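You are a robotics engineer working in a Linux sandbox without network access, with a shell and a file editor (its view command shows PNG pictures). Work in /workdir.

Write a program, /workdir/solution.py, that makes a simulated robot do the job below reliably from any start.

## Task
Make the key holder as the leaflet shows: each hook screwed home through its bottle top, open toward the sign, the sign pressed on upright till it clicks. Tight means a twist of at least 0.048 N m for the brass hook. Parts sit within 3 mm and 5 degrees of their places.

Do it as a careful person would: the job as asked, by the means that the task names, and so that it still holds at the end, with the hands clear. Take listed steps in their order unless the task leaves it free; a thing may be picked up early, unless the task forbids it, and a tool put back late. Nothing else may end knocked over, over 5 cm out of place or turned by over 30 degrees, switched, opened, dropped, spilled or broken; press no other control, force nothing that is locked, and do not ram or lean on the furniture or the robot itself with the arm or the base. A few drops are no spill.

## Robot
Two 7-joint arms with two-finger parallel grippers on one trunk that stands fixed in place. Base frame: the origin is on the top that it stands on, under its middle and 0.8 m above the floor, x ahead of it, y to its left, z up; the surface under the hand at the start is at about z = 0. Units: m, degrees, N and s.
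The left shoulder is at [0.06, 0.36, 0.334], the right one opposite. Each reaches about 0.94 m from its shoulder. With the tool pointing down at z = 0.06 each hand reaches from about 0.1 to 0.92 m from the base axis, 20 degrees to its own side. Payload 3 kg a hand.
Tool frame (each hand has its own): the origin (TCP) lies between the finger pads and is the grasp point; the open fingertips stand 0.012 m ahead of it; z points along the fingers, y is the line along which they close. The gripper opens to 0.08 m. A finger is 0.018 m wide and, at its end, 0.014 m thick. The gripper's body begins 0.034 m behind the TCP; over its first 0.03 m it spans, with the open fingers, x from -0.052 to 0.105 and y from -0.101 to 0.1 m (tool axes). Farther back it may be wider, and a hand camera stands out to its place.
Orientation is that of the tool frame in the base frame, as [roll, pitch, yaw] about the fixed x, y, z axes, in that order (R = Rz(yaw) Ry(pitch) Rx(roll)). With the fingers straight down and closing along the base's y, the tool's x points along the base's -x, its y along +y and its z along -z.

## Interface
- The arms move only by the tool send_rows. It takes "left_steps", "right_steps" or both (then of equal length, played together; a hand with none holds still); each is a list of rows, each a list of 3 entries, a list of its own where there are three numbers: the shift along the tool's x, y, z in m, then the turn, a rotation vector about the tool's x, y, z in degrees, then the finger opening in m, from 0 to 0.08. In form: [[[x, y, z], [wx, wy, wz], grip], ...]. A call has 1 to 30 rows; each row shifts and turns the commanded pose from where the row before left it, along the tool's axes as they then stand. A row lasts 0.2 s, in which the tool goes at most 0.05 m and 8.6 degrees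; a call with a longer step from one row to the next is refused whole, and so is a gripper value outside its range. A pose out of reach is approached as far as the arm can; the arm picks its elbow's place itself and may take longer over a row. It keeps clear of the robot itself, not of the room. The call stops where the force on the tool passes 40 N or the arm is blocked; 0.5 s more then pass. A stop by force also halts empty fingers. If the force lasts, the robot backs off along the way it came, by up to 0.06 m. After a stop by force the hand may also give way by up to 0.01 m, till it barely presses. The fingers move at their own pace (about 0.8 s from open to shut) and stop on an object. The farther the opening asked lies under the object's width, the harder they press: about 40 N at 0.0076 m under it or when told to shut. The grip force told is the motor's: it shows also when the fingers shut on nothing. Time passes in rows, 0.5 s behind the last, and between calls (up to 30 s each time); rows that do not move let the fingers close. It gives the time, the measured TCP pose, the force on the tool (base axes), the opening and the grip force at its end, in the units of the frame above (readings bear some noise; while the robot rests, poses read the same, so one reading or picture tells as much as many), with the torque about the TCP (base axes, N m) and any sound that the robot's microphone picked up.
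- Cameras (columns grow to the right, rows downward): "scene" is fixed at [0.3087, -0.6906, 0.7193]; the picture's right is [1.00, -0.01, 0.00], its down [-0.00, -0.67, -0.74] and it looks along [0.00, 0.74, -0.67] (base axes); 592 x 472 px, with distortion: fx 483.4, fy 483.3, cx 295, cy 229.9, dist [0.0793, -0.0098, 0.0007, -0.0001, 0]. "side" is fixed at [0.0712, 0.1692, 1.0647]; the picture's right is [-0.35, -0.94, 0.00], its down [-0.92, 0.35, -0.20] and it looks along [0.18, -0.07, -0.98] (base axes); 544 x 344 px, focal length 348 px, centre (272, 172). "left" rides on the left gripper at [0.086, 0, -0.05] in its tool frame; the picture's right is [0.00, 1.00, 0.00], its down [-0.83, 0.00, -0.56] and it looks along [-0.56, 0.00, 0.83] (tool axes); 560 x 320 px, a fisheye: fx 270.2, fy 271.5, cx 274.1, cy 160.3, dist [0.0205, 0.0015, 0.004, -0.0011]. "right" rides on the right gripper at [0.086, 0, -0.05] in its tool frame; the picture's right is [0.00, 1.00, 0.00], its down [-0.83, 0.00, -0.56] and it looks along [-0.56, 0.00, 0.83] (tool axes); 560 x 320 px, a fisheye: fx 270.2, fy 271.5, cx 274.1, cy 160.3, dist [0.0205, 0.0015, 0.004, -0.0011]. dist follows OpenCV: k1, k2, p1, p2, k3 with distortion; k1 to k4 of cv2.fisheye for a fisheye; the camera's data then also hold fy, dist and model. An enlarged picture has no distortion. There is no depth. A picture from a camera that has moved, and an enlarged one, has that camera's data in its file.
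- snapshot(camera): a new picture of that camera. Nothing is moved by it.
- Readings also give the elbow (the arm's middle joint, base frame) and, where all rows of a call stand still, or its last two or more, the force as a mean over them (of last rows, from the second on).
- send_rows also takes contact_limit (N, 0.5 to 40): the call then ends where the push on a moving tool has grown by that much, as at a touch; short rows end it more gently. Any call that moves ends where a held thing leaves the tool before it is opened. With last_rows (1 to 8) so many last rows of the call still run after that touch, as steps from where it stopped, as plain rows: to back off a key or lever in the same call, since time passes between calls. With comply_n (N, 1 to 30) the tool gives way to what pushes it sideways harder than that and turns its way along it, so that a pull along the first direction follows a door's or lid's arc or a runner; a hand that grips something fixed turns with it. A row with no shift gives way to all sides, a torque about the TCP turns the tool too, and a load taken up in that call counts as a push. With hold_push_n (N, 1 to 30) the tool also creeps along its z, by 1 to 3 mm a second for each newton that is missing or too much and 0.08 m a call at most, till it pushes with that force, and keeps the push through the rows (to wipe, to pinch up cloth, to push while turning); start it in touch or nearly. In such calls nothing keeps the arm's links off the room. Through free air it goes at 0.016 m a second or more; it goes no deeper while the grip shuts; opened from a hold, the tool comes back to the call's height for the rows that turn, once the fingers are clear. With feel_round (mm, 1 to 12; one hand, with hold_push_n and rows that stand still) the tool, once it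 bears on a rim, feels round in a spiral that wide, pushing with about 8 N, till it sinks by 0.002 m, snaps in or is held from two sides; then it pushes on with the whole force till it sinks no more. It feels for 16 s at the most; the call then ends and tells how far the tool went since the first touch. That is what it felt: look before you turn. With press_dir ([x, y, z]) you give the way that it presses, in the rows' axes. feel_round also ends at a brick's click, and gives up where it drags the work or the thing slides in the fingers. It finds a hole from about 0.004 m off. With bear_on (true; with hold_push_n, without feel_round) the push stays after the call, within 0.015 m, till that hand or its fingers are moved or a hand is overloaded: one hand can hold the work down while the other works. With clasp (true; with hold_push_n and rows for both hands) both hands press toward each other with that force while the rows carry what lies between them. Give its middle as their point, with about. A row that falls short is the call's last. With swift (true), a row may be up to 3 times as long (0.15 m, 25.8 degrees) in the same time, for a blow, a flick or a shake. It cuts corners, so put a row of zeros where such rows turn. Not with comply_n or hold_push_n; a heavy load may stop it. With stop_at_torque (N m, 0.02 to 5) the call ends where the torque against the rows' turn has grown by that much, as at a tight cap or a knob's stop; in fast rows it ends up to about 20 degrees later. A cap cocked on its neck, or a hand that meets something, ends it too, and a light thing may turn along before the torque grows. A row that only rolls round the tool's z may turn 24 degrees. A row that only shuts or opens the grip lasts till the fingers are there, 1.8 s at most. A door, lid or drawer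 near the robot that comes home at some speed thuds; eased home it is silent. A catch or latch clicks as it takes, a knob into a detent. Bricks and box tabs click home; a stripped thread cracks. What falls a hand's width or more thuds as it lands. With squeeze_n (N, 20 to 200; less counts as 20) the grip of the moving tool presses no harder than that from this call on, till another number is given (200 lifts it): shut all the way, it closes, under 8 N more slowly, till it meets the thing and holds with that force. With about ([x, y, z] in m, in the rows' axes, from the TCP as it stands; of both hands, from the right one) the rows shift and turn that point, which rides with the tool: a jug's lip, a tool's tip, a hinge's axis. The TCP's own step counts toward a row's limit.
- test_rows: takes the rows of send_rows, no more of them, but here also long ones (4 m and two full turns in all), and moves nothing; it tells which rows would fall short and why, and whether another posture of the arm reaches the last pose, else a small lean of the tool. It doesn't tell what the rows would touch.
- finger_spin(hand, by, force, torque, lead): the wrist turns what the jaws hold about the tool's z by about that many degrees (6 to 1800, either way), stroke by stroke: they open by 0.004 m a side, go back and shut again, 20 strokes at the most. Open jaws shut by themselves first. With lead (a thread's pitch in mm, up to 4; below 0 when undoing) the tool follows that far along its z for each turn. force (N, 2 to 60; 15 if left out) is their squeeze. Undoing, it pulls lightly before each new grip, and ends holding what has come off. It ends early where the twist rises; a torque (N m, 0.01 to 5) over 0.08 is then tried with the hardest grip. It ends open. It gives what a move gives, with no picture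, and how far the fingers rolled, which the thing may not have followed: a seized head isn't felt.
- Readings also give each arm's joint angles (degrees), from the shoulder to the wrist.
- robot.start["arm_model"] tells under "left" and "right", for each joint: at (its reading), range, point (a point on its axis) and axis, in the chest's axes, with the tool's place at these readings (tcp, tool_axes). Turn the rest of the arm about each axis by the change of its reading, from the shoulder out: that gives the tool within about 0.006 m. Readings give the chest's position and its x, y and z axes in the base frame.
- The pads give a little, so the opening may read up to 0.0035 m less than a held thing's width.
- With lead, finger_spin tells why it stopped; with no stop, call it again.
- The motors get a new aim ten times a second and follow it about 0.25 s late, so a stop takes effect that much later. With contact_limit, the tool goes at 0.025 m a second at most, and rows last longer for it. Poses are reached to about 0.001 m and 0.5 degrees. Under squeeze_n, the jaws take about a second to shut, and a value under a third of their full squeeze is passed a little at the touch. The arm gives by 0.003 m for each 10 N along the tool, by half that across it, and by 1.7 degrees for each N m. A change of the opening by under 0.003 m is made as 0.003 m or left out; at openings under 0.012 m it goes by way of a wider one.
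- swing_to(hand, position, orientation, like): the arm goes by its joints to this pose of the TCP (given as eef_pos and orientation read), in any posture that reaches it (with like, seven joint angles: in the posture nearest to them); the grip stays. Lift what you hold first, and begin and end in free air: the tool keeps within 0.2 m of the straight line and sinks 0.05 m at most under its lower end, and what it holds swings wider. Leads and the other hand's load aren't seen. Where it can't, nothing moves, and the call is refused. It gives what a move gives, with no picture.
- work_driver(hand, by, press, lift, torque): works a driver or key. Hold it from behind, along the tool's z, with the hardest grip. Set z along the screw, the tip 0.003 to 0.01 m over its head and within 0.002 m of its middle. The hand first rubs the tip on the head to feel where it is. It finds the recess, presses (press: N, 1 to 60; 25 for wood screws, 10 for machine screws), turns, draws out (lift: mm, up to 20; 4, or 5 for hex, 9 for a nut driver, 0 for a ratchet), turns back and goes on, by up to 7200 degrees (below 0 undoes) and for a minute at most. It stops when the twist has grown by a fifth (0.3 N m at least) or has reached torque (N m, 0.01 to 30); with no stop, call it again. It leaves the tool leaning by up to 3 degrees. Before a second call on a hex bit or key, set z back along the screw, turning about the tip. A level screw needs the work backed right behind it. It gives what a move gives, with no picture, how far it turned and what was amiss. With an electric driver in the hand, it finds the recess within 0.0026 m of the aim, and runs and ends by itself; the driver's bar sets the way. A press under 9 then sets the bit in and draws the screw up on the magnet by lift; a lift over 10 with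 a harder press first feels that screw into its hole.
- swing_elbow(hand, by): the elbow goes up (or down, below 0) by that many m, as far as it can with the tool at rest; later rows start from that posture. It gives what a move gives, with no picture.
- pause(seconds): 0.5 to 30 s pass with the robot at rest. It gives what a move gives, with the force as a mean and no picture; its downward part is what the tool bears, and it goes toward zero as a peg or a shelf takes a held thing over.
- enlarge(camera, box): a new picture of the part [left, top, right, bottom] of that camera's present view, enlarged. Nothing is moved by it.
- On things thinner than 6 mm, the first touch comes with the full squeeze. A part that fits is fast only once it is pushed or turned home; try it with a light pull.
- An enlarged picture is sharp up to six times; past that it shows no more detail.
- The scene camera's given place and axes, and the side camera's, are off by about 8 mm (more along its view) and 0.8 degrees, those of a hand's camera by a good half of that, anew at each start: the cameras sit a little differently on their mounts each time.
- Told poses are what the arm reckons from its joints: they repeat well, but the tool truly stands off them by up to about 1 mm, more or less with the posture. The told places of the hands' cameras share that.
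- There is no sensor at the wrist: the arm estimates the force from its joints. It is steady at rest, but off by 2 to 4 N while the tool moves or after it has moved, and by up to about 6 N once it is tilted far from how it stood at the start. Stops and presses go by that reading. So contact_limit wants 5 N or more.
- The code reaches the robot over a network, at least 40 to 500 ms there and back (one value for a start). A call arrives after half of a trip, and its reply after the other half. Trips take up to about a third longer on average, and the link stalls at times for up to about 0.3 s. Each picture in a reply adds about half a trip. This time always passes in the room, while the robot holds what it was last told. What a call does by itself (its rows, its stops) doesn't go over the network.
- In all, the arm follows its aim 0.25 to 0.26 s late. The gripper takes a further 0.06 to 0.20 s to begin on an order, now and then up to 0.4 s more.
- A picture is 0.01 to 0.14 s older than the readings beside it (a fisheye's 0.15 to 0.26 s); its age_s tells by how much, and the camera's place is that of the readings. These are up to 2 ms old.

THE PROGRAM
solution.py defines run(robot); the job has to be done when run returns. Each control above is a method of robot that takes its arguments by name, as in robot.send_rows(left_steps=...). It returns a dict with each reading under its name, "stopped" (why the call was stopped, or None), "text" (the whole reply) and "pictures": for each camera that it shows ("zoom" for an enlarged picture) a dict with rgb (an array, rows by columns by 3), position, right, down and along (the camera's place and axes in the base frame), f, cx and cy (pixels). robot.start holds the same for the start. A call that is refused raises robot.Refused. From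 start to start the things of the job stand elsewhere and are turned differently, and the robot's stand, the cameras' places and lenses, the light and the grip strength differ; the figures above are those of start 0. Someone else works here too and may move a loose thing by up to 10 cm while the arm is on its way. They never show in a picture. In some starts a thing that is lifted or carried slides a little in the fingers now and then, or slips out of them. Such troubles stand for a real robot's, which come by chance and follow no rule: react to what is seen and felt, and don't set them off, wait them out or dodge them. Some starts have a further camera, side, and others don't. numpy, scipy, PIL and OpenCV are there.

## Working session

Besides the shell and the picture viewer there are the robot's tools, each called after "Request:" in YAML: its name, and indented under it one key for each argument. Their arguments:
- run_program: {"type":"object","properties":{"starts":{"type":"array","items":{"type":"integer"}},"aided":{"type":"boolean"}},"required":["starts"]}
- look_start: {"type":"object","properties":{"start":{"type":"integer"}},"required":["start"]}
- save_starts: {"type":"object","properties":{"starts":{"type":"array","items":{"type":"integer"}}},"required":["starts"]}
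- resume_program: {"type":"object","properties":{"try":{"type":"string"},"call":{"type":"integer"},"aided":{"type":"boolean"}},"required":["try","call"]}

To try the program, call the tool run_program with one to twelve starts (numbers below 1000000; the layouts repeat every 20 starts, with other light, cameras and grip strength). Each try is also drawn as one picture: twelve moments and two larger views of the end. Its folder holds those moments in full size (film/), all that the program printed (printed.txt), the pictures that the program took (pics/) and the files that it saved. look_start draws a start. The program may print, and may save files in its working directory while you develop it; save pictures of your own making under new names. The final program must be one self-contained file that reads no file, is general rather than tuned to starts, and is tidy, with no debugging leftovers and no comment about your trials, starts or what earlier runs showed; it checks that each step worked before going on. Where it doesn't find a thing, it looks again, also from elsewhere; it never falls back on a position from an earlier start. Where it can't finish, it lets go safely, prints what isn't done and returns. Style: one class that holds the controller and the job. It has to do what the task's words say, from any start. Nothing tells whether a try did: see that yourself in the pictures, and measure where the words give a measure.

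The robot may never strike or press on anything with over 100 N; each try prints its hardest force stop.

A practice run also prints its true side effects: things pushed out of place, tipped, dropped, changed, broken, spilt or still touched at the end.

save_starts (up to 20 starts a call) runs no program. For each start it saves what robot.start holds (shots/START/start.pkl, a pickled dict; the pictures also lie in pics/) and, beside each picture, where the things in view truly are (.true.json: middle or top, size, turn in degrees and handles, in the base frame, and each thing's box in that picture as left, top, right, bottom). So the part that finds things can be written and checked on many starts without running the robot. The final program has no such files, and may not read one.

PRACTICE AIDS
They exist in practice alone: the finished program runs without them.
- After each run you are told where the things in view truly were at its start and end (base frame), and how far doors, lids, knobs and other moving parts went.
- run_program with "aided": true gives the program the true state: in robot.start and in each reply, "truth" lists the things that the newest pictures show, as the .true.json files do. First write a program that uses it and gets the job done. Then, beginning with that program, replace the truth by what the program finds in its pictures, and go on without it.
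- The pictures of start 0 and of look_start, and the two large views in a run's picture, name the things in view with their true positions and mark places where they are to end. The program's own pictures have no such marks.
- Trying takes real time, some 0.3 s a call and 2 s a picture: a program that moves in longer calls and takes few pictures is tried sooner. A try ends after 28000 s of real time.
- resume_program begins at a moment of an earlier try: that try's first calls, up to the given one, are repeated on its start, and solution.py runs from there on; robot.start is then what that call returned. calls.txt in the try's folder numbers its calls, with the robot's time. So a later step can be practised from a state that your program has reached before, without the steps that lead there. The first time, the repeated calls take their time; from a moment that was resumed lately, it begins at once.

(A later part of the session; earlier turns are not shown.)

Request:
run_program:
  starts: [260,263,265,268,270,271,272,274,276,277,278,279]

```text
start 260: the program ran to its end; ended at 1135 s after 513 calls; force stops 0; side effects: none; picture: runs/064_start260/film.png
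truly, at the start (base frame, m): drilled red top middle [0.417, 0.331, 0.015], turned 70.0 degrees; drilled orange top middle [0.335, 0.367, 0.012], turned -54.0 degrees; drilled yellow top middle [0.199, 0.3, 0.015], turned -75.0 degrees; drilled green top middle [0.202, 0.217, 0.015], turned 52.0 degrees; drilled blue top middle [0.329, 0.286, 0.015], turned 120.0 degrees; brass hook middle [0.425, 0.16, 0.061], turned -90.0 degrees; brass hook middle [0.425, 0.085, 0.061], turned -90.0 degrees; brass hook middle [0.425, 0.01, 0.061], turned -90.0 degrees; brass hook middle [0.425, -0.065, 0.061], turned -90.0 degrees; brass hook middle [0.425, -0.14, 0.061], turned -90.0 degrees; white sign middle [0.27, -0.3, 0.016], turned -152.0 degrees; key holder leaflet middle [0.661, 0.158, 0.133], turned -78.0 degrees; orange spray button middle [0.77, -0.47, 0.19], slid to -0.0 (shut 0.0, open 0.003); silver top board middle [0.36, 0.645, 0.024], turned -89.0 degrees; wooden hanger middle [0.668, 0.649, 0.006], turned -88.0 degrees
truly, at the end (base frame, m): drilled red top middle [0.273, 0.16, 0.029], turned 71.0 degrees; drilled orange top middle [0.273, 0.086, 0.029], turned -146.0 degrees; drilled yellow top middle [0.272, 0.01, 0.029], turned -90.0 degrees; drilled green top middle [0.272, -0.065, 0.029], turned 36.0 degrees; drilled blue top middle [0.271, -0.139, 0.029], turned 105.0 degrees; brass hook middle [0.274, 0.16, 0.063], turned -90.0 degrees; brass hook middle [0.273, 0.085, 0.063], turned -90.0 degrees; brass hook middle [0.273, 0.01, 0.063], turned -90.0 degrees; brass hook middle [0.272, -0.065, 0.063], turned -90.0 degrees; brass hook middle [0.272, -0.14, 0.063], turned -90.0 degrees; white sign middle [0.327, 0.01, 0.034], turned -90.0 degrees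; bit holder middle [0.57, -0.551, 0.189], turned to 0.0 degrees (shut 0.0, open 360.0); direction switch middle [0.483, -0.509, 0.16], slid to 0.0 (shut 0.0, open 0.008); cordless screwdriver middle [0.488, -0.507, 0.13], turned -28.0 degrees; silver top board middle [0.36, 0.645, 0.024], turned -89.0 degrees; battery pack middle [0.487, -0.507, 0.03], turned -28.0 degrees
truly, parts that move: orange spray button slides from 0 (shut) to 3 (open) mm: -0 at the start, -0 to -0 on the way, -0 at the end; bit holder turns from 0 (shut) to 360 (open) degrees: 0 at the start, 0 to 0 on the way, 0 at the end; screwdriver trigger slides from 0 (shut) to 8 (open) mm: -0 at the start, -0 to -0 on the way, -0 at the end; direction switch slides from 0 (shut) to 8 (open) mm: 0 at the start, 0 to 0 on the way, 0 at the end
The key holder is made.

start 263: the program ran to its end; ended at 1123 s after 508 calls; force stops 0; side effects: none; picture: runs/064_start263/film.png
truly, at the start (base frame, m): drilled red top middle [0.302, 0.266, 0.012], turned -35.0 degrees; drilled orange top middle [0.187, -0.034, 0.015], turned -23.0 degrees; drilled yellow top middle [0.201, 0.029, 0.015], turned 44.0 degrees; drilled green top middle [0.37, 0.142, 0.015], turned 95.0 degrees; drilled blue top middle [0.179, 0.213, 0.012], turned 37.0 degrees; brass hook middle [0.425, 0.06, 0.061], turned -90.0 degrees; brass hook middle [0.425, -0.015, 0.061], turned -90.0 degrees; brass hook middle [0.425, -0.09, 0.061], turned -90.0 degrees; brass hook middle [0.425, -0.165, 0.061], turned -90.0 degrees; brass hook middle [0.425, -0.24, 0.061], turned -90.0 degrees; white sign middle [0.398, -0.364, 0.016], turned -125.0 degrees; key holder leaflet middle [0.648, 0.057, 0.133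], turned -94.0 degrees; orange spray button middle [0.77, -0.57, 0.19], slid to -0.0 (shut 0.0, open 0.003); cordless screwdriver middle [0.488, -0.607, 0.13], turned -28.0 degrees; direction switch middle [0.483, -0.609, 0.16], slid to 0.0 (shut 0.0, open 0.008); screwdriver trigger middle [0.498, -0.612, 0.14], slid to -0.0 (shut 0.0, open 0.008)
truly, at the end (base frame, m): drilled red top middle [0.273, 0.061, 0.029], turned 171.0 degrees; drilled orange top middle [0.273, -0.014, 0.029], turned -37.0 degrees; drilled yellow top middle [0.273, -0.089, 0.029], turned 30.0 degrees; drilled green top middle [0.274, -0.164, 0.029], turned 58.0 degrees; drilled blue top middle [0.275, -0.239, 0.029], turned 157.0 degrees; brass hook middle [0.272, 0.06, 0.063], turned -90.0 degrees; brass hook middle [0.273, -0.015, 0.063], turned -90.0 degrees; brass hook middle [0.273, -0.09, 0.063], turned -89.0 degrees; brass hook middle [0.274, -0.165, 0.063], turned -89.0 degrees; brass hook middle [0.274, -0.24, 0.063], turned -89.0 degrees; white sign middle [0.327, -0.089, 0.034], turned -90.0 degrees; cordless screwdriver middle [0.488, -0.607, 0.13], turned -28.0 degrees; bit holder middle [0.57, -0.651, 0.189], turned to 0.0 degrees (shut 0.0, open 360.0); battery pack middle [0.487, -0.607, 0.03], turned -28.0 degrees; silver top board middle [0.36, 0.545, 0.024], turned -88.0 degrees; orange spray button middle [0.77, -0.57, 0.19], slid to -0.0 (shut 0.0, open 0.003)
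truly, parts that move: orange spray button slides from 0 (shut) to 3 (open) mm: -0 at the start, -0 to -0 on the way, -0 at the end; direction switch slides from 0 (shut) to 8 (open) mm: 0 at the start, 0 to 0 on the way, 0 at the end; screwdriver trigger slides from 0 (shut) to 8 (open) mm: -0 at the start, -0 to -0 on the way, -0 at the end; bit holder turns from 0 (shut) to 360 (open) degrees: 0 at the start, 0 to 0 on the way, 0 at the end
The key holder is made.

start 265: the program ran to its end; ended at 1233 s after 546 calls; force stops 0; side effects: none; picture: runs/064_start265/film.png
truly, at the start (base frame, m): drilled red top middle [0.393, 0.346, 0.015], turned -170.0 degrees; drilled orange top middle [0.213, 0.315, 0.015], turned -127.0 degrees; drilled yellow top middle [0.254, 0.247, 0.015], turned -104.0 degrees; drilled green top middle [0.18, 0.108, 0.013], turned 39.0 degrees; drilled blue top middle [0.28, 0.365, 0.013], turned 168.0 degrees; brass hook middle [0.425, 0.16, 0.061], turned -90.0 degrees; brass hook middle [0.425, 0.085, 0.061], turned -90.0 degrees; brass hook middle [0.425, 0.01, 0.061], turned -90.0 degrees; brass hook middle [0.425, -0.065, 0.061], turned -90.0 degrees; brass hook middle [0.425, -0.14, 0.061], turned -90.0 degrees; white sign middle [0.359, -0.29, 0.016], turned -79.0 degrees; key holder leaflet middle [0.688, 0.127, 0.133], turned -90.0 degrees; key holder board middle [0.33, 0.01, 0.017], turned -90.0 degrees; teal plaque middle [0.295, 0.01, 0.022], turned -90.0 degrees
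truly, at the end (base frame, m): drilled red top middle [0.273, 0.16, 0.029], turned -169.0 degrees; drilled orange top middle [0.273, 0.086, 0.029], turned -159.0 degrees; drilled yellow top middle [0.273, 0.011, 0.029], turned -120.0 degrees; drilled green top middle [0.272, -0.064, 0.029], turned 3.0 degrees; drilled blue top middle [0.271, -0.139, 0.029], turned 79.0 degrees; brass hook middle [0.273, 0.16, 0.063], turned -90.0 degrees; brass hook middle [0.273, 0.085, 0.063], turned -91.0 degrees; brass hook middle [0.273, 0.01, 0.063], turned -90.0 degrees; brass hook middle [0.272, -0.065, 0.063], turned -90.0 degrees; brass hook middle [0.272, -0.14, 0.063], turned -90.0 degrees; white sign middle [0.327, 0.01, 0.034], turned -90.0 degrees; bit holder middle [0.57, -0.551, 0.189], turned to 0.0 degrees (shut 0.0, open 360.0); direction switch middle [0.483, -0.509, 0.16], slid to 0.0 (shut 0.0, open 0.008); cordless screwdriver middle [0.488, -0.507, 0.13], turned -28.0 degrees; screwdriver trigger middle [0.498, -0.512, 0.14], slid to -0.0 (shut 0.0, open 0.008); silver top board middle [0.36, 0.645, 0.024], turned -89.0 degrees
truly, parts that move: bit holder turns from 0 (shut) to 360 (open) degrees: 0 at the start, 0 to 0 on the way, 0 at the end; screwdriver trigger slides from 0 (shut) to 8 (open) mm: -0 at the start, -0 to -0 on the way, -0 at the end; direction switch slides from 0 (shut) to 8 (open) mm: 0 at the start, 0 to 0 on the way, 0 at the end
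The key holder is made.

start 268: the program ran to its end; ended at 1207 s after 533 calls; force stops 0; side effects: none; picture: runs/064_start268/film.png
truly, at the start (base frame, m): drilled red top middle [0.386, 0.192, 0.015], turned 47.0 degrees; drilled orange top middle [0.379, 0.107, 0.015], turned -7.0 degrees; drilled yellow top middle [0.189, 0.252, 0.015], turned 41.0 degrees; drilled green top middle [0.215, 0.158, 0.015], turned 168.0 degrees; drilled blue top middle [0.326, 0.254, 0.015], turned -11.0 degrees; brass hook middle [0.425, 0.06, 0.061], turned -90.0 degrees; brass hook middle [0.425, -0.015, 0.061], turned -90.0 degrees; brass hook middle [0.425, -0.09, 0.061], turned -90.0 degrees; brass hook middle [0.425, -0.165, 0.061], turned -90.0 degrees; brass hook middle [0.425, -0.24, 0.061], turned -90.0 degrees; white sign middle [0.3, -0.405, 0.016], turned 76.0 degrees; key holder leaflet middle [0.688, 0.014, 0.133], turned -98.0 degrees; key holder board middle [0.33, -0.09, 0.017], turned -90.0 degrees; teal plaque middle [0.295, -0.09, 0.022], turned -90.0 degrees; silver top board middle [0.36, 0.545, 0.024], turned -88.0 degrees; cordless screwdriver middle [0.488, -0.607, 0.13], turned -28.0 degrees
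truly, at the end (base frame, m): drilled red top middle [0.274, 0.061, 0.029], turned 47.0 degrees; drilled orange top middle [0.274, -0.014, 0.029], turned 8.0 degrees; drilled yellow top middle [0.273, -0.089, 0.029], turned -95.0 degrees; drilled green top middle [0.272, -0.164, 0.029], turned 137.0 degrees; drilled blue top middle [0.271, -0.239, 0.029], turned -56.0 degrees; brass hook middle [0.274, 0.061, 0.063], turned -90.0 degrees; brass hook middle [0.274, -0.014, 0.063], turned -90.0 degrees; brass hook middle [0.273, -0.089, 0.063], turned -90.0 degrees; brass hook middle [0.273, -0.164, 0.063], turned -90.0 degrees; brass hook middle [0.272, -0.239, 0.063], turned -90.0 degrees; white sign middle [0.327, -0.09, 0.034], turned -90.0 degrees; direction switch middle [0.483, -0.609, 0.16], slid to 0.0 (shut 0.0, open 0.008); cordless screwdriver middle [0.488, -0.607, 0.13], turned -28.0 degrees; bit holder middle [0.57, -0.651, 0.189], turned to 0.0 degrees (shut 0.0, open 360.0); battery pack middle [0.487, -0.607, 0.03], turned -28.0 degrees; silver top board middle [0.36, 0.545, 0.024], turned -88.0 degrees
truly, parts that move: direction switch slides from 0 (shut) to 8 (open) mm: 0 at the start, 0 to 0 on the way, 0 at the end; bit holder turns from 0 (shut) to 360 (open) degrees: 0 at the start, 0 to 0 on the way, 0 at the end; screwdriver trigger slides from 0 (shut) to 8 (open) mm: -0 at the start, -0 to -0 on the way, -0 at the end; orange spray button slides from 0 (shut) to 3 (open) mm: -0 at the start, -0 to -0 on the way, -0 at the end
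The key holder is made.

start 270: the program ran to its end; ended at 1334 s after 531 calls; force stops 0; side effects: none; picture: runs/064_start270/film.png
truly, at the start (base frame, m): drilled red top middle [0.341, 0.252, 0.015], turned -13.0 degrees; drilled orange top middle [0.178, 0.269, 0.012], turned -21.0 degrees; drilled yellow top middle [0.291, 0.347, 0.015], turned 123.0 degrees; drilled green top middle [0.207, 0.326, 0.015], turned 36.0 degrees; drilled blue top middle [0.48, 0.345, 0.013], turned -145.0 degrees; brass hook middle [0.425, 0.16, 0.061], turned -90.0 degrees; brass hook middle [0.425, 0.085, 0.061], turned -90.0 degrees; brass hook middle [0.425, 0.01, 0.061], turned -90.0 degrees; brass hook middle [0.425, -0.065, 0.061], turned -90.0 degrees; brass hook middle [0.425, -0.14, 0.061], turned -90.0 degrees; white sign middle [0.257, -0.33, 0.016], turned 22.0 degrees; key holder leaflet middle [0.691, 0.184, 0.133], turned -80.0 degrees; wooden hanger middle [0.668, 0.649, 0.006], turned -88.0 degrees; silver top board middle [0.36, 0.645, 0.024], turned -89.0 degrees; key holder board middle [0.33, 0.01, 0.017], turned -90.0 degrees; teal plaque middle [0.295, 0.01, 0.022], turned -90.0 degrees
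truly, at the end (base frame, m): drilled red top middle [0.274, 0.159, 0.029], turned -13.0 degrees; drilled orange top middle [0.274, 0.084, 0.029], turned 88.0 degrees; drilled yellow top middle [0.274, 0.009, 0.029], turned 108.0 degrees; drilled green top middle [0.274, -0.066, 0.029], turned 7.0 degrees; drilled blue top middle [0.274, -0.141, 0.029], turned 151.0 degrees; brass hook middle [0.274, 0.159, 0.063], turned -90.0 degrees; brass hook middle [0.274, 0.084, 0.063], turned -90.0 degrees; brass hook middle [0.274, 0.009, 0.063], turned -90.0 degrees; brass hook middle [0.274, -0.066, 0.063], turned -90.0 degrees; brass hook middle [0.274, -0.141, 0.063], turned -91.0 degrees; white sign middle [0.328, 0.009, 0.034], turned -90.0 degrees; bit holder middle [0.57, -0.551, 0.189], turned to 0.0 degrees (shut 0.0, open 360.0); direction switch middle [0.483, -0.509, 0.16], slid to 0.0 (shut 0.0, open 0.008); cordless screwdriver middle [0.488, -0.507, 0.13], turned -28.0 degrees; silver top board middle [0.36, 0.645, 0.024], turned -89.0 degrees; battery pack middle [0.487, -0.507, 0.03], turned -28.0 degrees
truly, parts that move: bit holder turns from 0 (shut) to 360 (open) degrees: 0 at the start, 0 to 0 on the way, 0 at the end; direction switch slides from 0 (shut) to 8 (open) mm: 0 at the start, 0 to 0 on the way, 0 at the end; screwdriver trigger slides from 0 (shut) to 8 (open) mm: -0 at the start, -0 to -0 on the way, -0 at the end
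A step went wrong: a pose was out of reach
The key holder is made.

start 271: the program ran to its end; ended at 1513 s after 577 calls; force stops 0; side effects: none; picture: runs/064_start271/film.png
truly, at the start (base frame, m): drilled red top middle [0.308, 0.219, 0.015], turned -88.0 degrees; drilled orange top middle [0.397, 0.212, 0.015], turned -74.0 degrees; drilled yellow top middle [0.284, 0.319, 0.011], turned -94.0 degrees; drilled green top middle [0.462, 0.276, 0.015], turned -148.0 degrees; drilled blue top middle [0.339, 0.27, 0.015], turned -134.0 degrees; brass hook middle [0.425, 0.11, 0.061], turned -90.0 degrees; brass hook middle [0.425, 0.035, 0.061], turned -90.0 degrees; brass hook middle [0.425, -0.04, 0.061], turned -90.0 degrees; brass hook middle [0.425, -0.115, 0.061], turned -90.0 degrees; brass hook middle [0.425, -0.19, 0.061], turned -90.0 degrees; white sign middle [0.209, -0.084, 0.016], turned -89.0 degrees; key holder leaflet middle [0.651, 0.139, 0.133], turned -98.0 degrees; silver top board middle [0.36, 0.595, 0.024], turned -88.0 degrees; wooden hanger middle [0.668, 0.599, 0.006], turned -88.0 degrees; key holder board middle [0.33, -0.04, 0.017], turned -90.0 degrees; teal plaque middle [0.295, -0.04, 0.022], turned -90.0 degrees
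truly, at the end (base frame, m): drilled red top middle [0.274, 0.111, 0.029], turned -86.0 degrees; drilled orange top middle [0.274, 0.036, 0.029], turned -74.0 degrees; drilled yellow top middle [0.274, -0.039, 0.029], turned 175.0 degrees; drilled green top middle [0.274, -0.114, 0.029], turned 150.0 degrees; drilled blue top middle [0.275, -0.189, 0.029], turned -166.0 degrees; brass hook middle [0.274, 0.111, 0.063], turned -90.0 degrees; brass hook middle [0.274, 0.036, 0.063], turned -90.0 degrees; brass hook middle [0.274, -0.039, 0.063], turned -90.0 degrees; brass hook middle [0.274, -0.114, 0.063], turned -90.0 degrees; brass hook middle [0.274, -0.189, 0.063], turned -90.0 degrees; white sign middle [0.328, -0.039, 0.034], turned -90.0 degrees; direction switch middle [0.483, -0.559, 0.16], slid to 0.0 (shut 0.0, open 0.008); bit holder middle [0.57, -0.601, 0.189], turned to 0.0 degrees (shut 0.0, open 360.0); cordless screwdriver middle [0.488, -0.557, 0.13], turned -28.0 degrees; silver top board middle [0.36, 0.595, 0.024], turned -88.0 degrees; battery pack middle [0.487, -0.557, 0.03], turned -28.0 degrees
truly, parts that move: orange spray button slides from 0 (shut) to 3 (open) mm: -0 at the start, -0 to -0 on the way, -0 at the end; direction switch slides from 0 (shut) to 8 (open) mm: 0 at the start, 0 to 0 on the way, 0 at the end; bit holder turns from 0 (shut) to 360 (open) degrees: 0 at the start, 0 to 0 on the way, 0 at the end
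The key holder is made.

start 272: the program ran to its end; ended at 1187 s after 576 calls; force stops 0; side effects: none; picture: runs/064_start272/film.png
truly, at the start (base frame, m): drilled red top middle [0.178, 0.154, 0.012], turned 173.0 degrees; drilled orange top middle [0.18, 0.317, 0.013], turned 6.0 degrees; drilled yellow top middle [0.424, 0.321, 0.015], turned 55.0 degrees; drilled green top middle [0.398, 0.243, 0.015], turned 60.0 degrees; drilled blue top middle [0.241, 0.33, 0.015], turned 132.0 degrees; brass hook middle [0.425, 0.16, 0.061], turned -90.0 degrees; brass hook middle [0.425, 0.085, 0.061], turned -90.0 degrees; brass hook middle [0.425, 0.01, 0.061], turned -90.0 degrees; brass hook middle [0.425, -0.065, 0.061], turned -90.0 degrees; brass hook middle [0.425, -0.14, 0.061], turned -90.0 degrees; white sign middle [0.3, -0.349, 0.013], turned -179.0 degrees; key holder leaflet middle [0.614, 0.116, 0.133], turned -90.0 degrees; wooden hanger middle [0.668, 0.649, 0.006], turned -88.0 degrees; silver top board middle [0.36, 0.645, 0.024], turned -89.0 degrees; key holder board middle [0.33, 0.01, 0.017], turned -90.0 degrees; teal plaque middle [0.295, 0.01, 0.022], turned -90.0 degrees
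truly, at the end (base frame, m): drilled red top middle [0.274, 0.16, 0.029], turned 143.0 degrees; drilled orange top middle [0.273, 0.086, 0.029], turned 127.0 degrees; drilled yellow top middle [0.273, 0.01, 0.029], turned -5.0 degrees; drilled green top middle [0.273, -0.064, 0.029], turned 12.0 degrees; drilled blue top middle [0.272, -0.139, 0.029], turned 146.0 degrees; brass hook middle [0.274, 0.161, 0.063], turned -90.0 degrees; brass hook middle [0.274, 0.086, 0.063], turned -90.0 degrees; brass hook middle [0.273, 0.011, 0.063], turned -90.0 degrees; brass hook middle [0.273, -0.064, 0.063], turned -90.0 degrees; brass hook middle [0.273, -0.139, 0.063], turned -90.0 degrees; white sign middle [0.327, 0.01, 0.034], turned -90.0 degrees; bit holder middle [0.57, -0.551, 0.189], turned to 0.0 degrees (shut 0.0, open 360.0); direction switch middle [0.483, -0.509, 0.16], slid to 0.0 (shut 0.0, open 0.008); cordless screwdriver middle [0.488, -0.507, 0.13], turned -28.0 degrees; silver top board middle [0.36, 0.645, 0.024], turned -89.0 degrees; battery pack middle [0.487, -0.507, 0.03], turned -28.0 degrees
truly, parts that move: screwdriver trigger slides from 0 (shut) to 8 (open) mm: -0 at the start, -0 to -0 on the way, -0 at the end; direction switch slides from 0 (shut) to 8 (open) mm: 0 at the start, 0 to 0 on the way, 0 at the end; silver spray button slides from 0 (shut) to 3 (open) mm: -0 at the start, -0 to -0 on the way, -0 at the end; bit holder turns from 0 (shut) to 360 (open) degrees: 0 at the start, 0 to 0 on the way, 0 at the end
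A step went wrong: a pose was out of reach
A step went wrong: there is no room to put the blue top down
A step went wrong: there is no room to put the blue top down
A step went wrong: there is no room to put the blue top down
The key holder is made.

start 274: the program ran to its end; ended at 1100 s after 480 calls; force stops 0; side effects: none; picture: runs/064_start274/film.png
truly, at the start (base frame, m): drilled red top middle [0.314, 0.247, 0.015], turned 92.0 degrees; drilled orange top middle [0.366, 0.261, 0.015], turned 14.0 degrees; drilled yellow top middle [0.219, 0.26, 0.015], turned -45.0 degrees; drilled green top middle [0.191, 0.034, 0.015], turned 48.0 degrees; drilled blue top middle [0.384, 0.367, 0.012], turned 80.0 degrees; brass hook middle [0.425, 0.16, 0.061], turned -90.0 degrees; brass hook middle [0.425, 0.085, 0.061], turned -90.0 degrees; brass hook middle [0.425, 0.01, 0.061], turned -90.0 degrees; brass hook middle [0.425, -0.065, 0.061], turned -90.0 degrees; brass hook middle [0.425, -0.14, 0.061], turned -90.0 degrees; white sign middle [0.398, -0.322, 0.016], turned 69.0 degrees; key holder leaflet middle [0.694, 0.173, 0.133], turned -73.0 degrees; key holder board middle [0.33, 0.01, 0.017], turned -90.0 degrees; teal plaque middle [0.295, 0.01, 0.022], turned -90.0 degrees; orange spray button middle [0.77, -0.47, 0.19], slid to -0.0 (shut 0.0, open 0.003); cordless screwdriver middle [0.488, -0.507, 0.13], turned -28.0 degrees
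truly, at the end (base frame, m): drilled red top middle [0.275, 0.16, 0.029], turned 91.0 degrees; drilled orange top middle [0.274, 0.085, 0.029], turned 12.0 degrees; drilled yellow top middle [0.273, 0.01, 0.029], turned -60.0 degrees; drilled green top middle [0.273, -0.065, 0.029], turned 33.0 degrees; drilled blue top middle [0.272, -0.139, 0.029], turned -10.0 degrees; brass hook middle [0.274, 0.16, 0.063], turned -91.0 degrees; brass hook middle [0.274, 0.085, 0.063], turned -91.0 degrees; brass hook middle [0.273, 0.01, 0.063], turned -90.0 degrees; brass hook middle [0.273, -0.065, 0.063], turned -90.0 degrees; brass hook middle [0.272, -0.14, 0.063], turned -90.0 degrees; white sign middle [0.327, 0.01, 0.034], turned -90.0 degrees; bit holder middle [0.57, -0.551, 0.189], turned to 0.0 degrees (shut 0.0, open 360.0); direction switch middle [0.483, -0.509, 0.16], slid to 0.0 (shut 0.0, open 0.008); cordless screwdriver middle [0.488, -0.507, 0.13], turned -28.0 degrees; silver top board middle [0.36, 0.645, 0.024], turned -89.0 degrees; battery pack middle [0.487, -0.507, 0.03], turned -28.0 degrees
truly, parts that move: orange spray button slides from 0 (shut) to 3 (open) mm: -0 at the start, -0 to -0 on the way, -0 at the end; bit holder turns from 0 (shut) to 360 (open) degrees: 0 at the start, 0 to 0 on the way, 0 at the end; direction switch slides from 0 (shut) to 8 (open) mm: 0 at the start, 0 to 0 on the way, 0 at the end; screwdriver trigger slides from 0 (shut) to 8 (open) mm: -0 at the start, -0 to -0 on the way, -0 at the end
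The key holder is made.

start 276: the program ran to its end; ended at 1174 s after 493 calls; force stops 0; side effects: none; picture: runs/064_start276/film.png
truly, at the start (base frame, m): drilled red top middle [0.434, 0.368, 0.012], turned -177.0 degrees; drilled orange top middle [0.187, 0.043, 0.015], turned 81.0 degrees; drilled yellow top middle [0.202, 0.1, 0.015], turned 160.0 degrees; drilled green top middle [0.196, 0.365, 0.013], turned -147.0 degrees; drilled blue top middle [0.261, 0.316, 0.015], turned 46.0 degrees; brass hook middle [0.425, 0.16, 0.061], turned -90.0 degrees; brass hook middle [0.425, 0.085, 0.061], turned -90.0 degrees; brass hook middle [0.425, 0.01, 0.061], turned -90.0 degrees; brass hook middle [0.425, -0.065, 0.061], turned -90.0 degrees; brass hook middle [0.425, -0.14, 0.061], turned -90.0 degrees; white sign middle [0.323, -0.292, 0.016], turned -151.0 degrees; key holder leaflet middle [0.688, 0.096, 0.133], turned -75.0 degrees; orange spray button middle [0.77, -0.47, 0.19], slid to -0.0 (shut 0.0, open 0.003); cordless screwdriver middle [0.488, -0.507, 0.13], turned -28.0 degrees; direction switch middle [0.483, -0.509, 0.16], slid to 0.0 (shut 0.0, open 0.008); screwdriver trigger middle [0.498, -0.512, 0.14], slid to -0.0 (shut 0.0, open 0.008)
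truly, at the end (base frame, m): drilled red top middle [0.274, 0.161, 0.029], turned -132.0 degrees; drilled orange top middle [0.274, 0.086, 0.029], turned 96.0 degrees; drilled yellow top middle [0.273, 0.011, 0.029], turned 144.0 degrees; drilled green top middle [0.273, -0.064, 0.029], turned 123.0 degrees; drilled blue top middle [0.272, -0.14, 0.029], turned 15.0 degrees; brass hook middle [0.274, 0.16, 0.063], turned -91.0 degrees; brass hook middle [0.274, 0.085, 0.063], turned -90.0 degrees; brass hook middle [0.273, 0.01, 0.063], turned -91.0 degrees; brass hook middle [0.273, -0.065, 0.063], turned -91.0 degrees; brass hook middle [0.272, -0.14, 0.063], turned -90.0 degrees; white sign middle [0.327, 0.01, 0.034], turned -90.0 degrees; bit holder middle [0.57, -0.551, 0.189], turned to 0.0 degrees (shut 0.0, open 360.0); direction switch middle [0.483, -0.509, 0.16], slid to 0.0 (shut 0.0, open 0.008); cordless screwdriver middle [0.488, -0.507, 0.13], turned -28.0 degrees; silver top board middle [0.36, 0.645, 0.024], turned -89.0 degrees; battery pack middle [0.487, -0.507, 0.03], turned -28.0 degrees
truly, parts that move: orange spray button slides from 0 (shut) to 3 (open) mm: -0 at the start, -0 to -0 on the way, -0 at the end; direction switch slides from 0 (shut) to 8 (open) mm: 0 at the start, 0 to 0 on the way, 0 at the end; screwdriver trigger slides from 0 (shut) to 8 (open) mm: -0 at the start, -0 to -0 on the way, -0 at the end; bit holder turns from 0 (shut) to 360 (open) degrees: 0 at the start, 0 to 0 on the way, 0 at the end
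A step went wrong: a pose was out of reach
The key holder is made.

start 277: the program ran to its end; ended at 1176 s after 524 calls; force stops 0; side effects: none; picture: runs/064_start277/film.png
truly, at the start (base frame, m): drilled red top middle [0.331, 0.234, 0.015], turned -12.0 degrees; drilled orange top middle [0.266, 0.174, 0.015], turned 178.0 degrees; drilled yellow top middle [0.201, -0.02, 0.015], turned -109.0 degrees; drilled green top middle [0.18, 0.041, 0.013], turned -106.0 degrees; drilled blue top middle [0.188, 0.21, 0.015], turned 165.0 degrees; brass hook middle [0.425, 0.06, 0.061], turned -90.0 degrees; brass hook middle [0.425, -0.015, 0.061], turned -90.0 degrees; brass hook middle [0.425, -0.09, 0.061], turned -90.0 degrees; brass hook middle [0.425, -0.165, 0.061], turned -90.0 degrees; brass hook middle [0.425, -0.24, 0.061], turned -90.0 degrees; white sign middle [0.41, -0.348, 0.016], turned -112.0 degrees; key holder leaflet middle [0.71, -0.001, 0.133], turned -96.0 degrees; cordless screwdriver middle [0.488, -0.607, 0.13], turned -28.0 degrees; key holder board middle [0.33, -0.09, 0.017], turned -90.0 degrees; direction switch middle [0.483, -0.609, 0.16], slid to 0.0 (shut 0.0, open 0.008); screwdriver trigger middle [0.498, -0.612, 0.14], slid to -0.0 (shut 0.0, open 0.008)
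truly, at the end (base frame, m): drilled red top middle [0.274, 0.061, 0.029], turned -12.0 degrees; drilled orange top middle [0.274, -0.015, 0.029], turned 162.0 degrees; drilled yellow top middle [0.273, -0.089, 0.029], turned -124.0 degrees; drilled green top middle [0.272, -0.164, 0.029], turned -9.0 degrees; drilled blue top middle [0.272, -0.24, 0.029], turned 120.0 degrees; brass hook middle [0.274, 0.06, 0.063], turned -90.0 degrees; brass hook middle [0.274, -0.015, 0.063], turned -90.0 degrees; brass hook middle [0.273, -0.09, 0.063], turned -90.0 degrees; brass hook middle [0.273, -0.165, 0.063], turned -90.0 degrees; brass hook middle [0.272, -0.24, 0.063], turned -90.0 degrees; white sign middle [0.327, -0.091, 0.034], turned -90.0 degrees; cordless screwdriver middle [0.488, -0.607, 0.13], turned -28.0 degrees; bit holder middle [0.57, -0.651, 0.189], turned to 0.0 degrees (shut 0.0, open 360.0); battery pack middle [0.487, -0.607, 0.03], turned -28.0 degrees; silver top board middle [0.36, 0.545, 0.024], turned -88.0 degrees; orange spray button middle [0.77, -0.57, 0.19], slid to -0.0 (shut 0.0, open 0.003)
truly, parts that move: direction switch slides from 0 (shut) to 8 (open) mm: 0 at the start, 0 to 0 on the way, 0 at the end; screwdriver trigger slides from 0 (shut) to 8 (open) mm: -0 at the start, -0 to -0 on the way, -0 at the end; bit holder turns from 0 (shut) to 360 (open) degrees: 0 at the start, 0 to 0 on the way, 0 at the end; orange spray button slides from 0 (shut) to 3 (open) mm: -0 at the start, -0 to -0 on the way, -0 at the end
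The key holder is made.

start 278: the program ran to its end; ended at 1132 s after 524 calls; force stops 0; side effects: none; picture: runs/064_start278/film.png
truly, at the start (base frame, m): drilled red top middle [0.445, 0.391, 0.015], turned -171.0 degrees; drilled orange top middle [0.193, 0.386, 0.015], turned -62.0 degrees; drilled yellow top middle [0.413, 0.315, 0.015], turned -90.0 degrees; drilled green top middle [0.332, 0.356, 0.015], turned 98.0 degrees; drilled blue top middle [0.18, 0.194, 0.013], turned 151.0 degrees; brass hook middle [0.425, 0.21, 0.061], turned -90.0 degrees; brass hook middle [0.425, 0.135, 0.061], turned -90.0 degrees; brass hook middle [0.425, 0.06, 0.061], turned -90.0 degrees; brass hook middle [0.425, -0.015, 0.061], turned -90.0 degrees; brass hook middle [0.425, -0.09, 0.061], turned -90.0 degrees; white sign middle [0.323, -0.186, 0.016], turned 165.0 degrees; key holder leaflet middle [0.71, 0.142, 0.133], turned -71.0 degrees; key holder board middle [0.33, 0.06, 0.017], turned -90.0 degrees; teal plaque middle [0.295, 0.06, 0.022], turned -90.0 degrees; silver top board middle [0.36, 0.695, 0.024], turned -89.0 degrees
truly, at the end (base frame, m): drilled red top middle [0.274, 0.209, 0.029], turned -172.0 degrees; drilled orange top middle [0.274, 0.134, 0.029], turned -59.0 degrees; drilled yellow top middle [0.273, 0.059, 0.029], turned -135.0 degrees; drilled green top middle [0.273, -0.016, 0.029], turned 80.0 degrees; drilled blue top middle [0.272, -0.091, 0.029], turned 152.0 degrees; brass hook middle [0.274, 0.21, 0.063], turned -91.0 degrees; brass hook middle [0.274, 0.135, 0.063], turned -90.0 degrees; brass hook middle [0.273, 0.06, 0.063], turned -90.0 degrees; brass hook middle [0.272, -0.015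, 0.063], turned -90.0 degrees; brass hook middle [0.272, -0.09, 0.063], turned -90.0 degrees; white sign middle [0.327, 0.059, 0.034], turned -90.0 degrees; bit holder middle [0.57, -0.501, 0.189], turned to 0.0 degrees (shut 0.0, open 360.0); direction switch middle [0.483, -0.459, 0.16], slid to 0.0 (shut 0.0, open 0.008); cordless screwdriver middle [0.488, -0.457, 0.13], turned -28.0 degrees; screwdriver trigger middle [0.498, -0.462, 0.14], slid to -0.0 (shut 0.0, open 0.008); sponge middle [0.475, -0.65, 0.016]
truly, parts that move: bit holder turns from 0 (shut) to 360 (open) degrees: 0 at the start, 0 to 0 on the way, 0 at the end; direction switch slides from 0 (shut) to 8 (open) mm: 0 at the start, 0 to 0 on the way, 0 at the end; screwdriver trigger slides from 0 (shut) to 8 (open) mm: -0 at the start, -0 to -0 on the way, -0 at the end
The key holder is made.

start 279: the program ran to its end; ended at 1116 s after 523 calls; force stops 0; side effects: none; picture: runs/064_start279/film.png
truly, at the start (base frame, m): drilled red top middle [0.41, 0.415, 0.013], turned -41.0 degrees; drilled orange top middle [0.199, 0.183, 0.015], turned 46.0 degrees; drilled yellow top middle [0.201, 0.298, 0.015], turned -39.0 degrees; drilled green top middle [0.26, 0.415, 0.013], turned 8.0 degrees; drilled blue top middle [0.357, 0.418, 0.012], turned 87.0 degrees; brass hook middle [0.425, 0.21, 0.061], turned -90.0 degrees; brass hook middle [0.425, 0.135, 0.061], turned -90.0 degrees; brass hook middle [0.425, 0.06, 0.061], turned -90.0 degrees; brass hook middle [0.425, -0.015, 0.061], turned -90.0 degrees; brass hook middle [0.425, -0.09, 0.061], turned -90.0 degrees; white sign middle [0.253, -0.192, 0.016], turned 149.0 degrees; key holder leaflet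 middle [0.694, 0.189, 0.133], turned -88.0 degrees; silver top board middle [0.36, 0.695, 0.024], turned -89.0 degrees; key holder board middle [0.33, 0.06, 0.017], turned -90.0 degrees; teal plaque middle [0.295, 0.06, 0.022], turned -90.0 degrees; wooden hanger middle [0.668, 0.699, 0.006], turned -88.0 degrees
truly, at the end (base frame, m): drilled red top middle [0.275, 0.209, 0.029], turned -122.0 degrees; drilled orange top middle [0.274, 0.134, 0.029], turned 32.0 degrees; drilled yellow top middle [0.273, 0.059, 0.029], turned -82.0 degrees; drilled green top middle [0.273, -0.015, 0.029], turned -95.0 degrees; drilled blue top middle [0.272, -0.091, 0.029], turned -16.0 degrees; brass hook middle [0.274, 0.21, 0.063], turned -90.0 degrees; brass hook middle [0.274, 0.135, 0.063], turned -90.0 degrees; brass hook middle [0.273, 0.06, 0.063], turned -90.0 degrees; brass hook middle [0.273, -0.015, 0.063], turned -90.0 degrees; brass hook middle [0.272, -0.09, 0.063], turned -90.0 degrees; white sign middle [0.327, 0.059, 0.034], turned -90.0 degrees; bit holder middle [0.57, -0.501, 0.189], turned to 0.0 degrees (shut 0.0, open 360.0); direction switch middle [0.483, -0.459, 0.16], slid to 0.0 (shut 0.0, open 0.008); cordless screwdriver middle [0.488, -0.457, 0.13], turned -28.0 degrees; screwdriver trigger middle [0.498, -0.462, 0.14], slid to -0.0 (shut 0.0, open 0.008); sponge middle [0.475, -0.65, 0.016]
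truly, parts that move: bit holder turns from 0 (shut) to 360 (open) degrees: 0 at the start, 0 to 0 on the way, 0 at the end; screwdriver trigger slides from 0 (shut) to 8 (open) mm: -0 at the start, -0 to -0 on the way, -0 at the end; direction switch slides from 0 (shut) to 8 (open) mm: 0 at the start, 0 to 0 on the way, 0 at the end
The key holder is made.
```

```bash
cd /workdir && cmp solution.py tmp/solution_064_clean.py && echo same && ls runs/064_start272 && cat runs/064_start272/printed.txt && sed -n 1,140p runs/064_start272/calls.txt | cut -c1-200
```

```text
same
calls.txt
film
film.png
pics
printed.txt
solution.py
A step went wrong: a pose was out of reach
A step went wrong: there is no room to put the blue top down
A step went wrong: there is no room to put the blue top down
A step went wrong: there is no room to put the blue top down
The key holder is made.
1 1.4 s send_rows
2 3.5 s send_rows
3 4.7 s swing_to
4 5.6 s send_rows
5 9.6 s send_rows
6 11.4 s swing_to
7 14.9 s send_rows
8 15.0 s snapshot
9 17.3 s send_rows
10 17.3 s snapshot
11 19.1 s send_rows
12 19.2 s snapshot
13 22.4 s send_rows
14 22.4 s snapshot
15 25.6 s send_rows
16 25.7 s snapshot
17 33.6 s send_rows
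18 37.2 s send_rows
19 37.2 s snapshot
20 39.6 s send_rows
21 39.7 s snapshot
22 41.5 s send_rows
23 41.5 s snapshot
24 44.5 s send_rows
25 44.6 s snapshot
26 47.8 s send_rows
27 47.8 s snapshot
28 56.0 s send_rows
29 57.0 s swing_to
30 59.1 s test_rows
31 66.2 s send_rows
32 66.3 s snapshot
33 66.8 s enlarge
34 69.8 s test_rows
35 71.0 s send_rows
36 72.3 s send_rows
37 73.3 s send_rows
38 75.2 s send_rows
39 76.9 s send_rows
40 77.8 s send_rows
41 78.1 s test_rows
42 80.5 s send_rows
43 80.5 s enlarge
44 82.0 s send_rows
45 83.0 s send_rows
46 85.3 s send_rows
47 86.1 s send_rows
48 87.5 s send_rows
49 88.9 s send_rows
50 88.9 s snapshot
51 89.5 s enlarge
52 90.2 s test_rows
53 90.3 s test_rows
54 95.8 s send_rows
55 96.9 s swing_to
56 97.0 s test_rows
57 100.6 s send_rows
58 100.7 s snapshot
59 101.1 s enlarge
60 101.8 s test_rows
61 105.4 s send_rows
62 105.5 s test_rows
63 105.6 s test_rows
64 105.8 s test_rows
65 112.0 s send_rows
66 112.3 s snapshot
67 112.7 s enlarge
68 113.4 s test_rows
69 114.3 s send_rows
70 115.7 s send_rows
71 116.6 s send_rows
72 118.6 s send_rows
73 119.9 s send_rows
74 120.9 s send_rows
75 128.0 s test_rows
76 133.2 s send_rows
77 136.2 s send_rows
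78 137.2 s send_rows
79 139.0 s send_rows
80 141.0 s test_rows
81 144.4 s send_rows
82 144.4 s snapshot
83 144.9 s enlarge
84 146.8 s test_rows
85 148.0 s send_rows
86 149.4 s send_rows
87 150.3 s send_rows
88 152.3 s send_rows
89 153.9 s send_rows
90 154.9 s send_rows
91 155.1 s test_rows
92 157.1 s send_rows
93 157.2 s enlarge
94 158.7 s send_rows
95 159.6 s send_rows
96 162.0 s send_rows
97 162.7 s send_rows
98 163.7 s send_rows
99 165.0 s send_rows
100 165.1 s snapshot
101 165.5 s enlarge
102 170.7 s send_rows
103 172.4 s test_rows
104 175.6 s send_rows
105 175.6 s snapshot
106 176.0 s enlarge
107 178.0 s test_rows
108 179.2 s send_rows
109 180.6 s send_rows
110 181.5 s send_rows
111 183.5 s send_rows
112 185.3 s send_rows
113 186.2 s send_rows
114 186.6 s test_rows
115 190.0 s send_rows
116 190.0 s enlarge
117 191.5 s send_rows
118 193.9 s send_rows
119 194.6 s send_rows
120 196.1 s send_rows
121 197.4 s send_rows
122 197.5 s snapshot
123 197.8 s enlarge
124 202.6 s send_rows
125 203.7 s swing_to
126 205.2 s test_rows
127 208.8 s send_rows
128 208.8 s snapshot
129 209.1 s enlarge
130 210.9 s test_rows
131 212.1 s send_rows
132 213.5 s send_rows
133 214.4 s send_rows
134 216.4 s send_rows
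135 217.5 s send_rows
136 218.5 s send_rows
137 218.8 s test_rows
138 222.0 s send_rows
139 222.1 s enlarge
140 223.6 s send_rows
```

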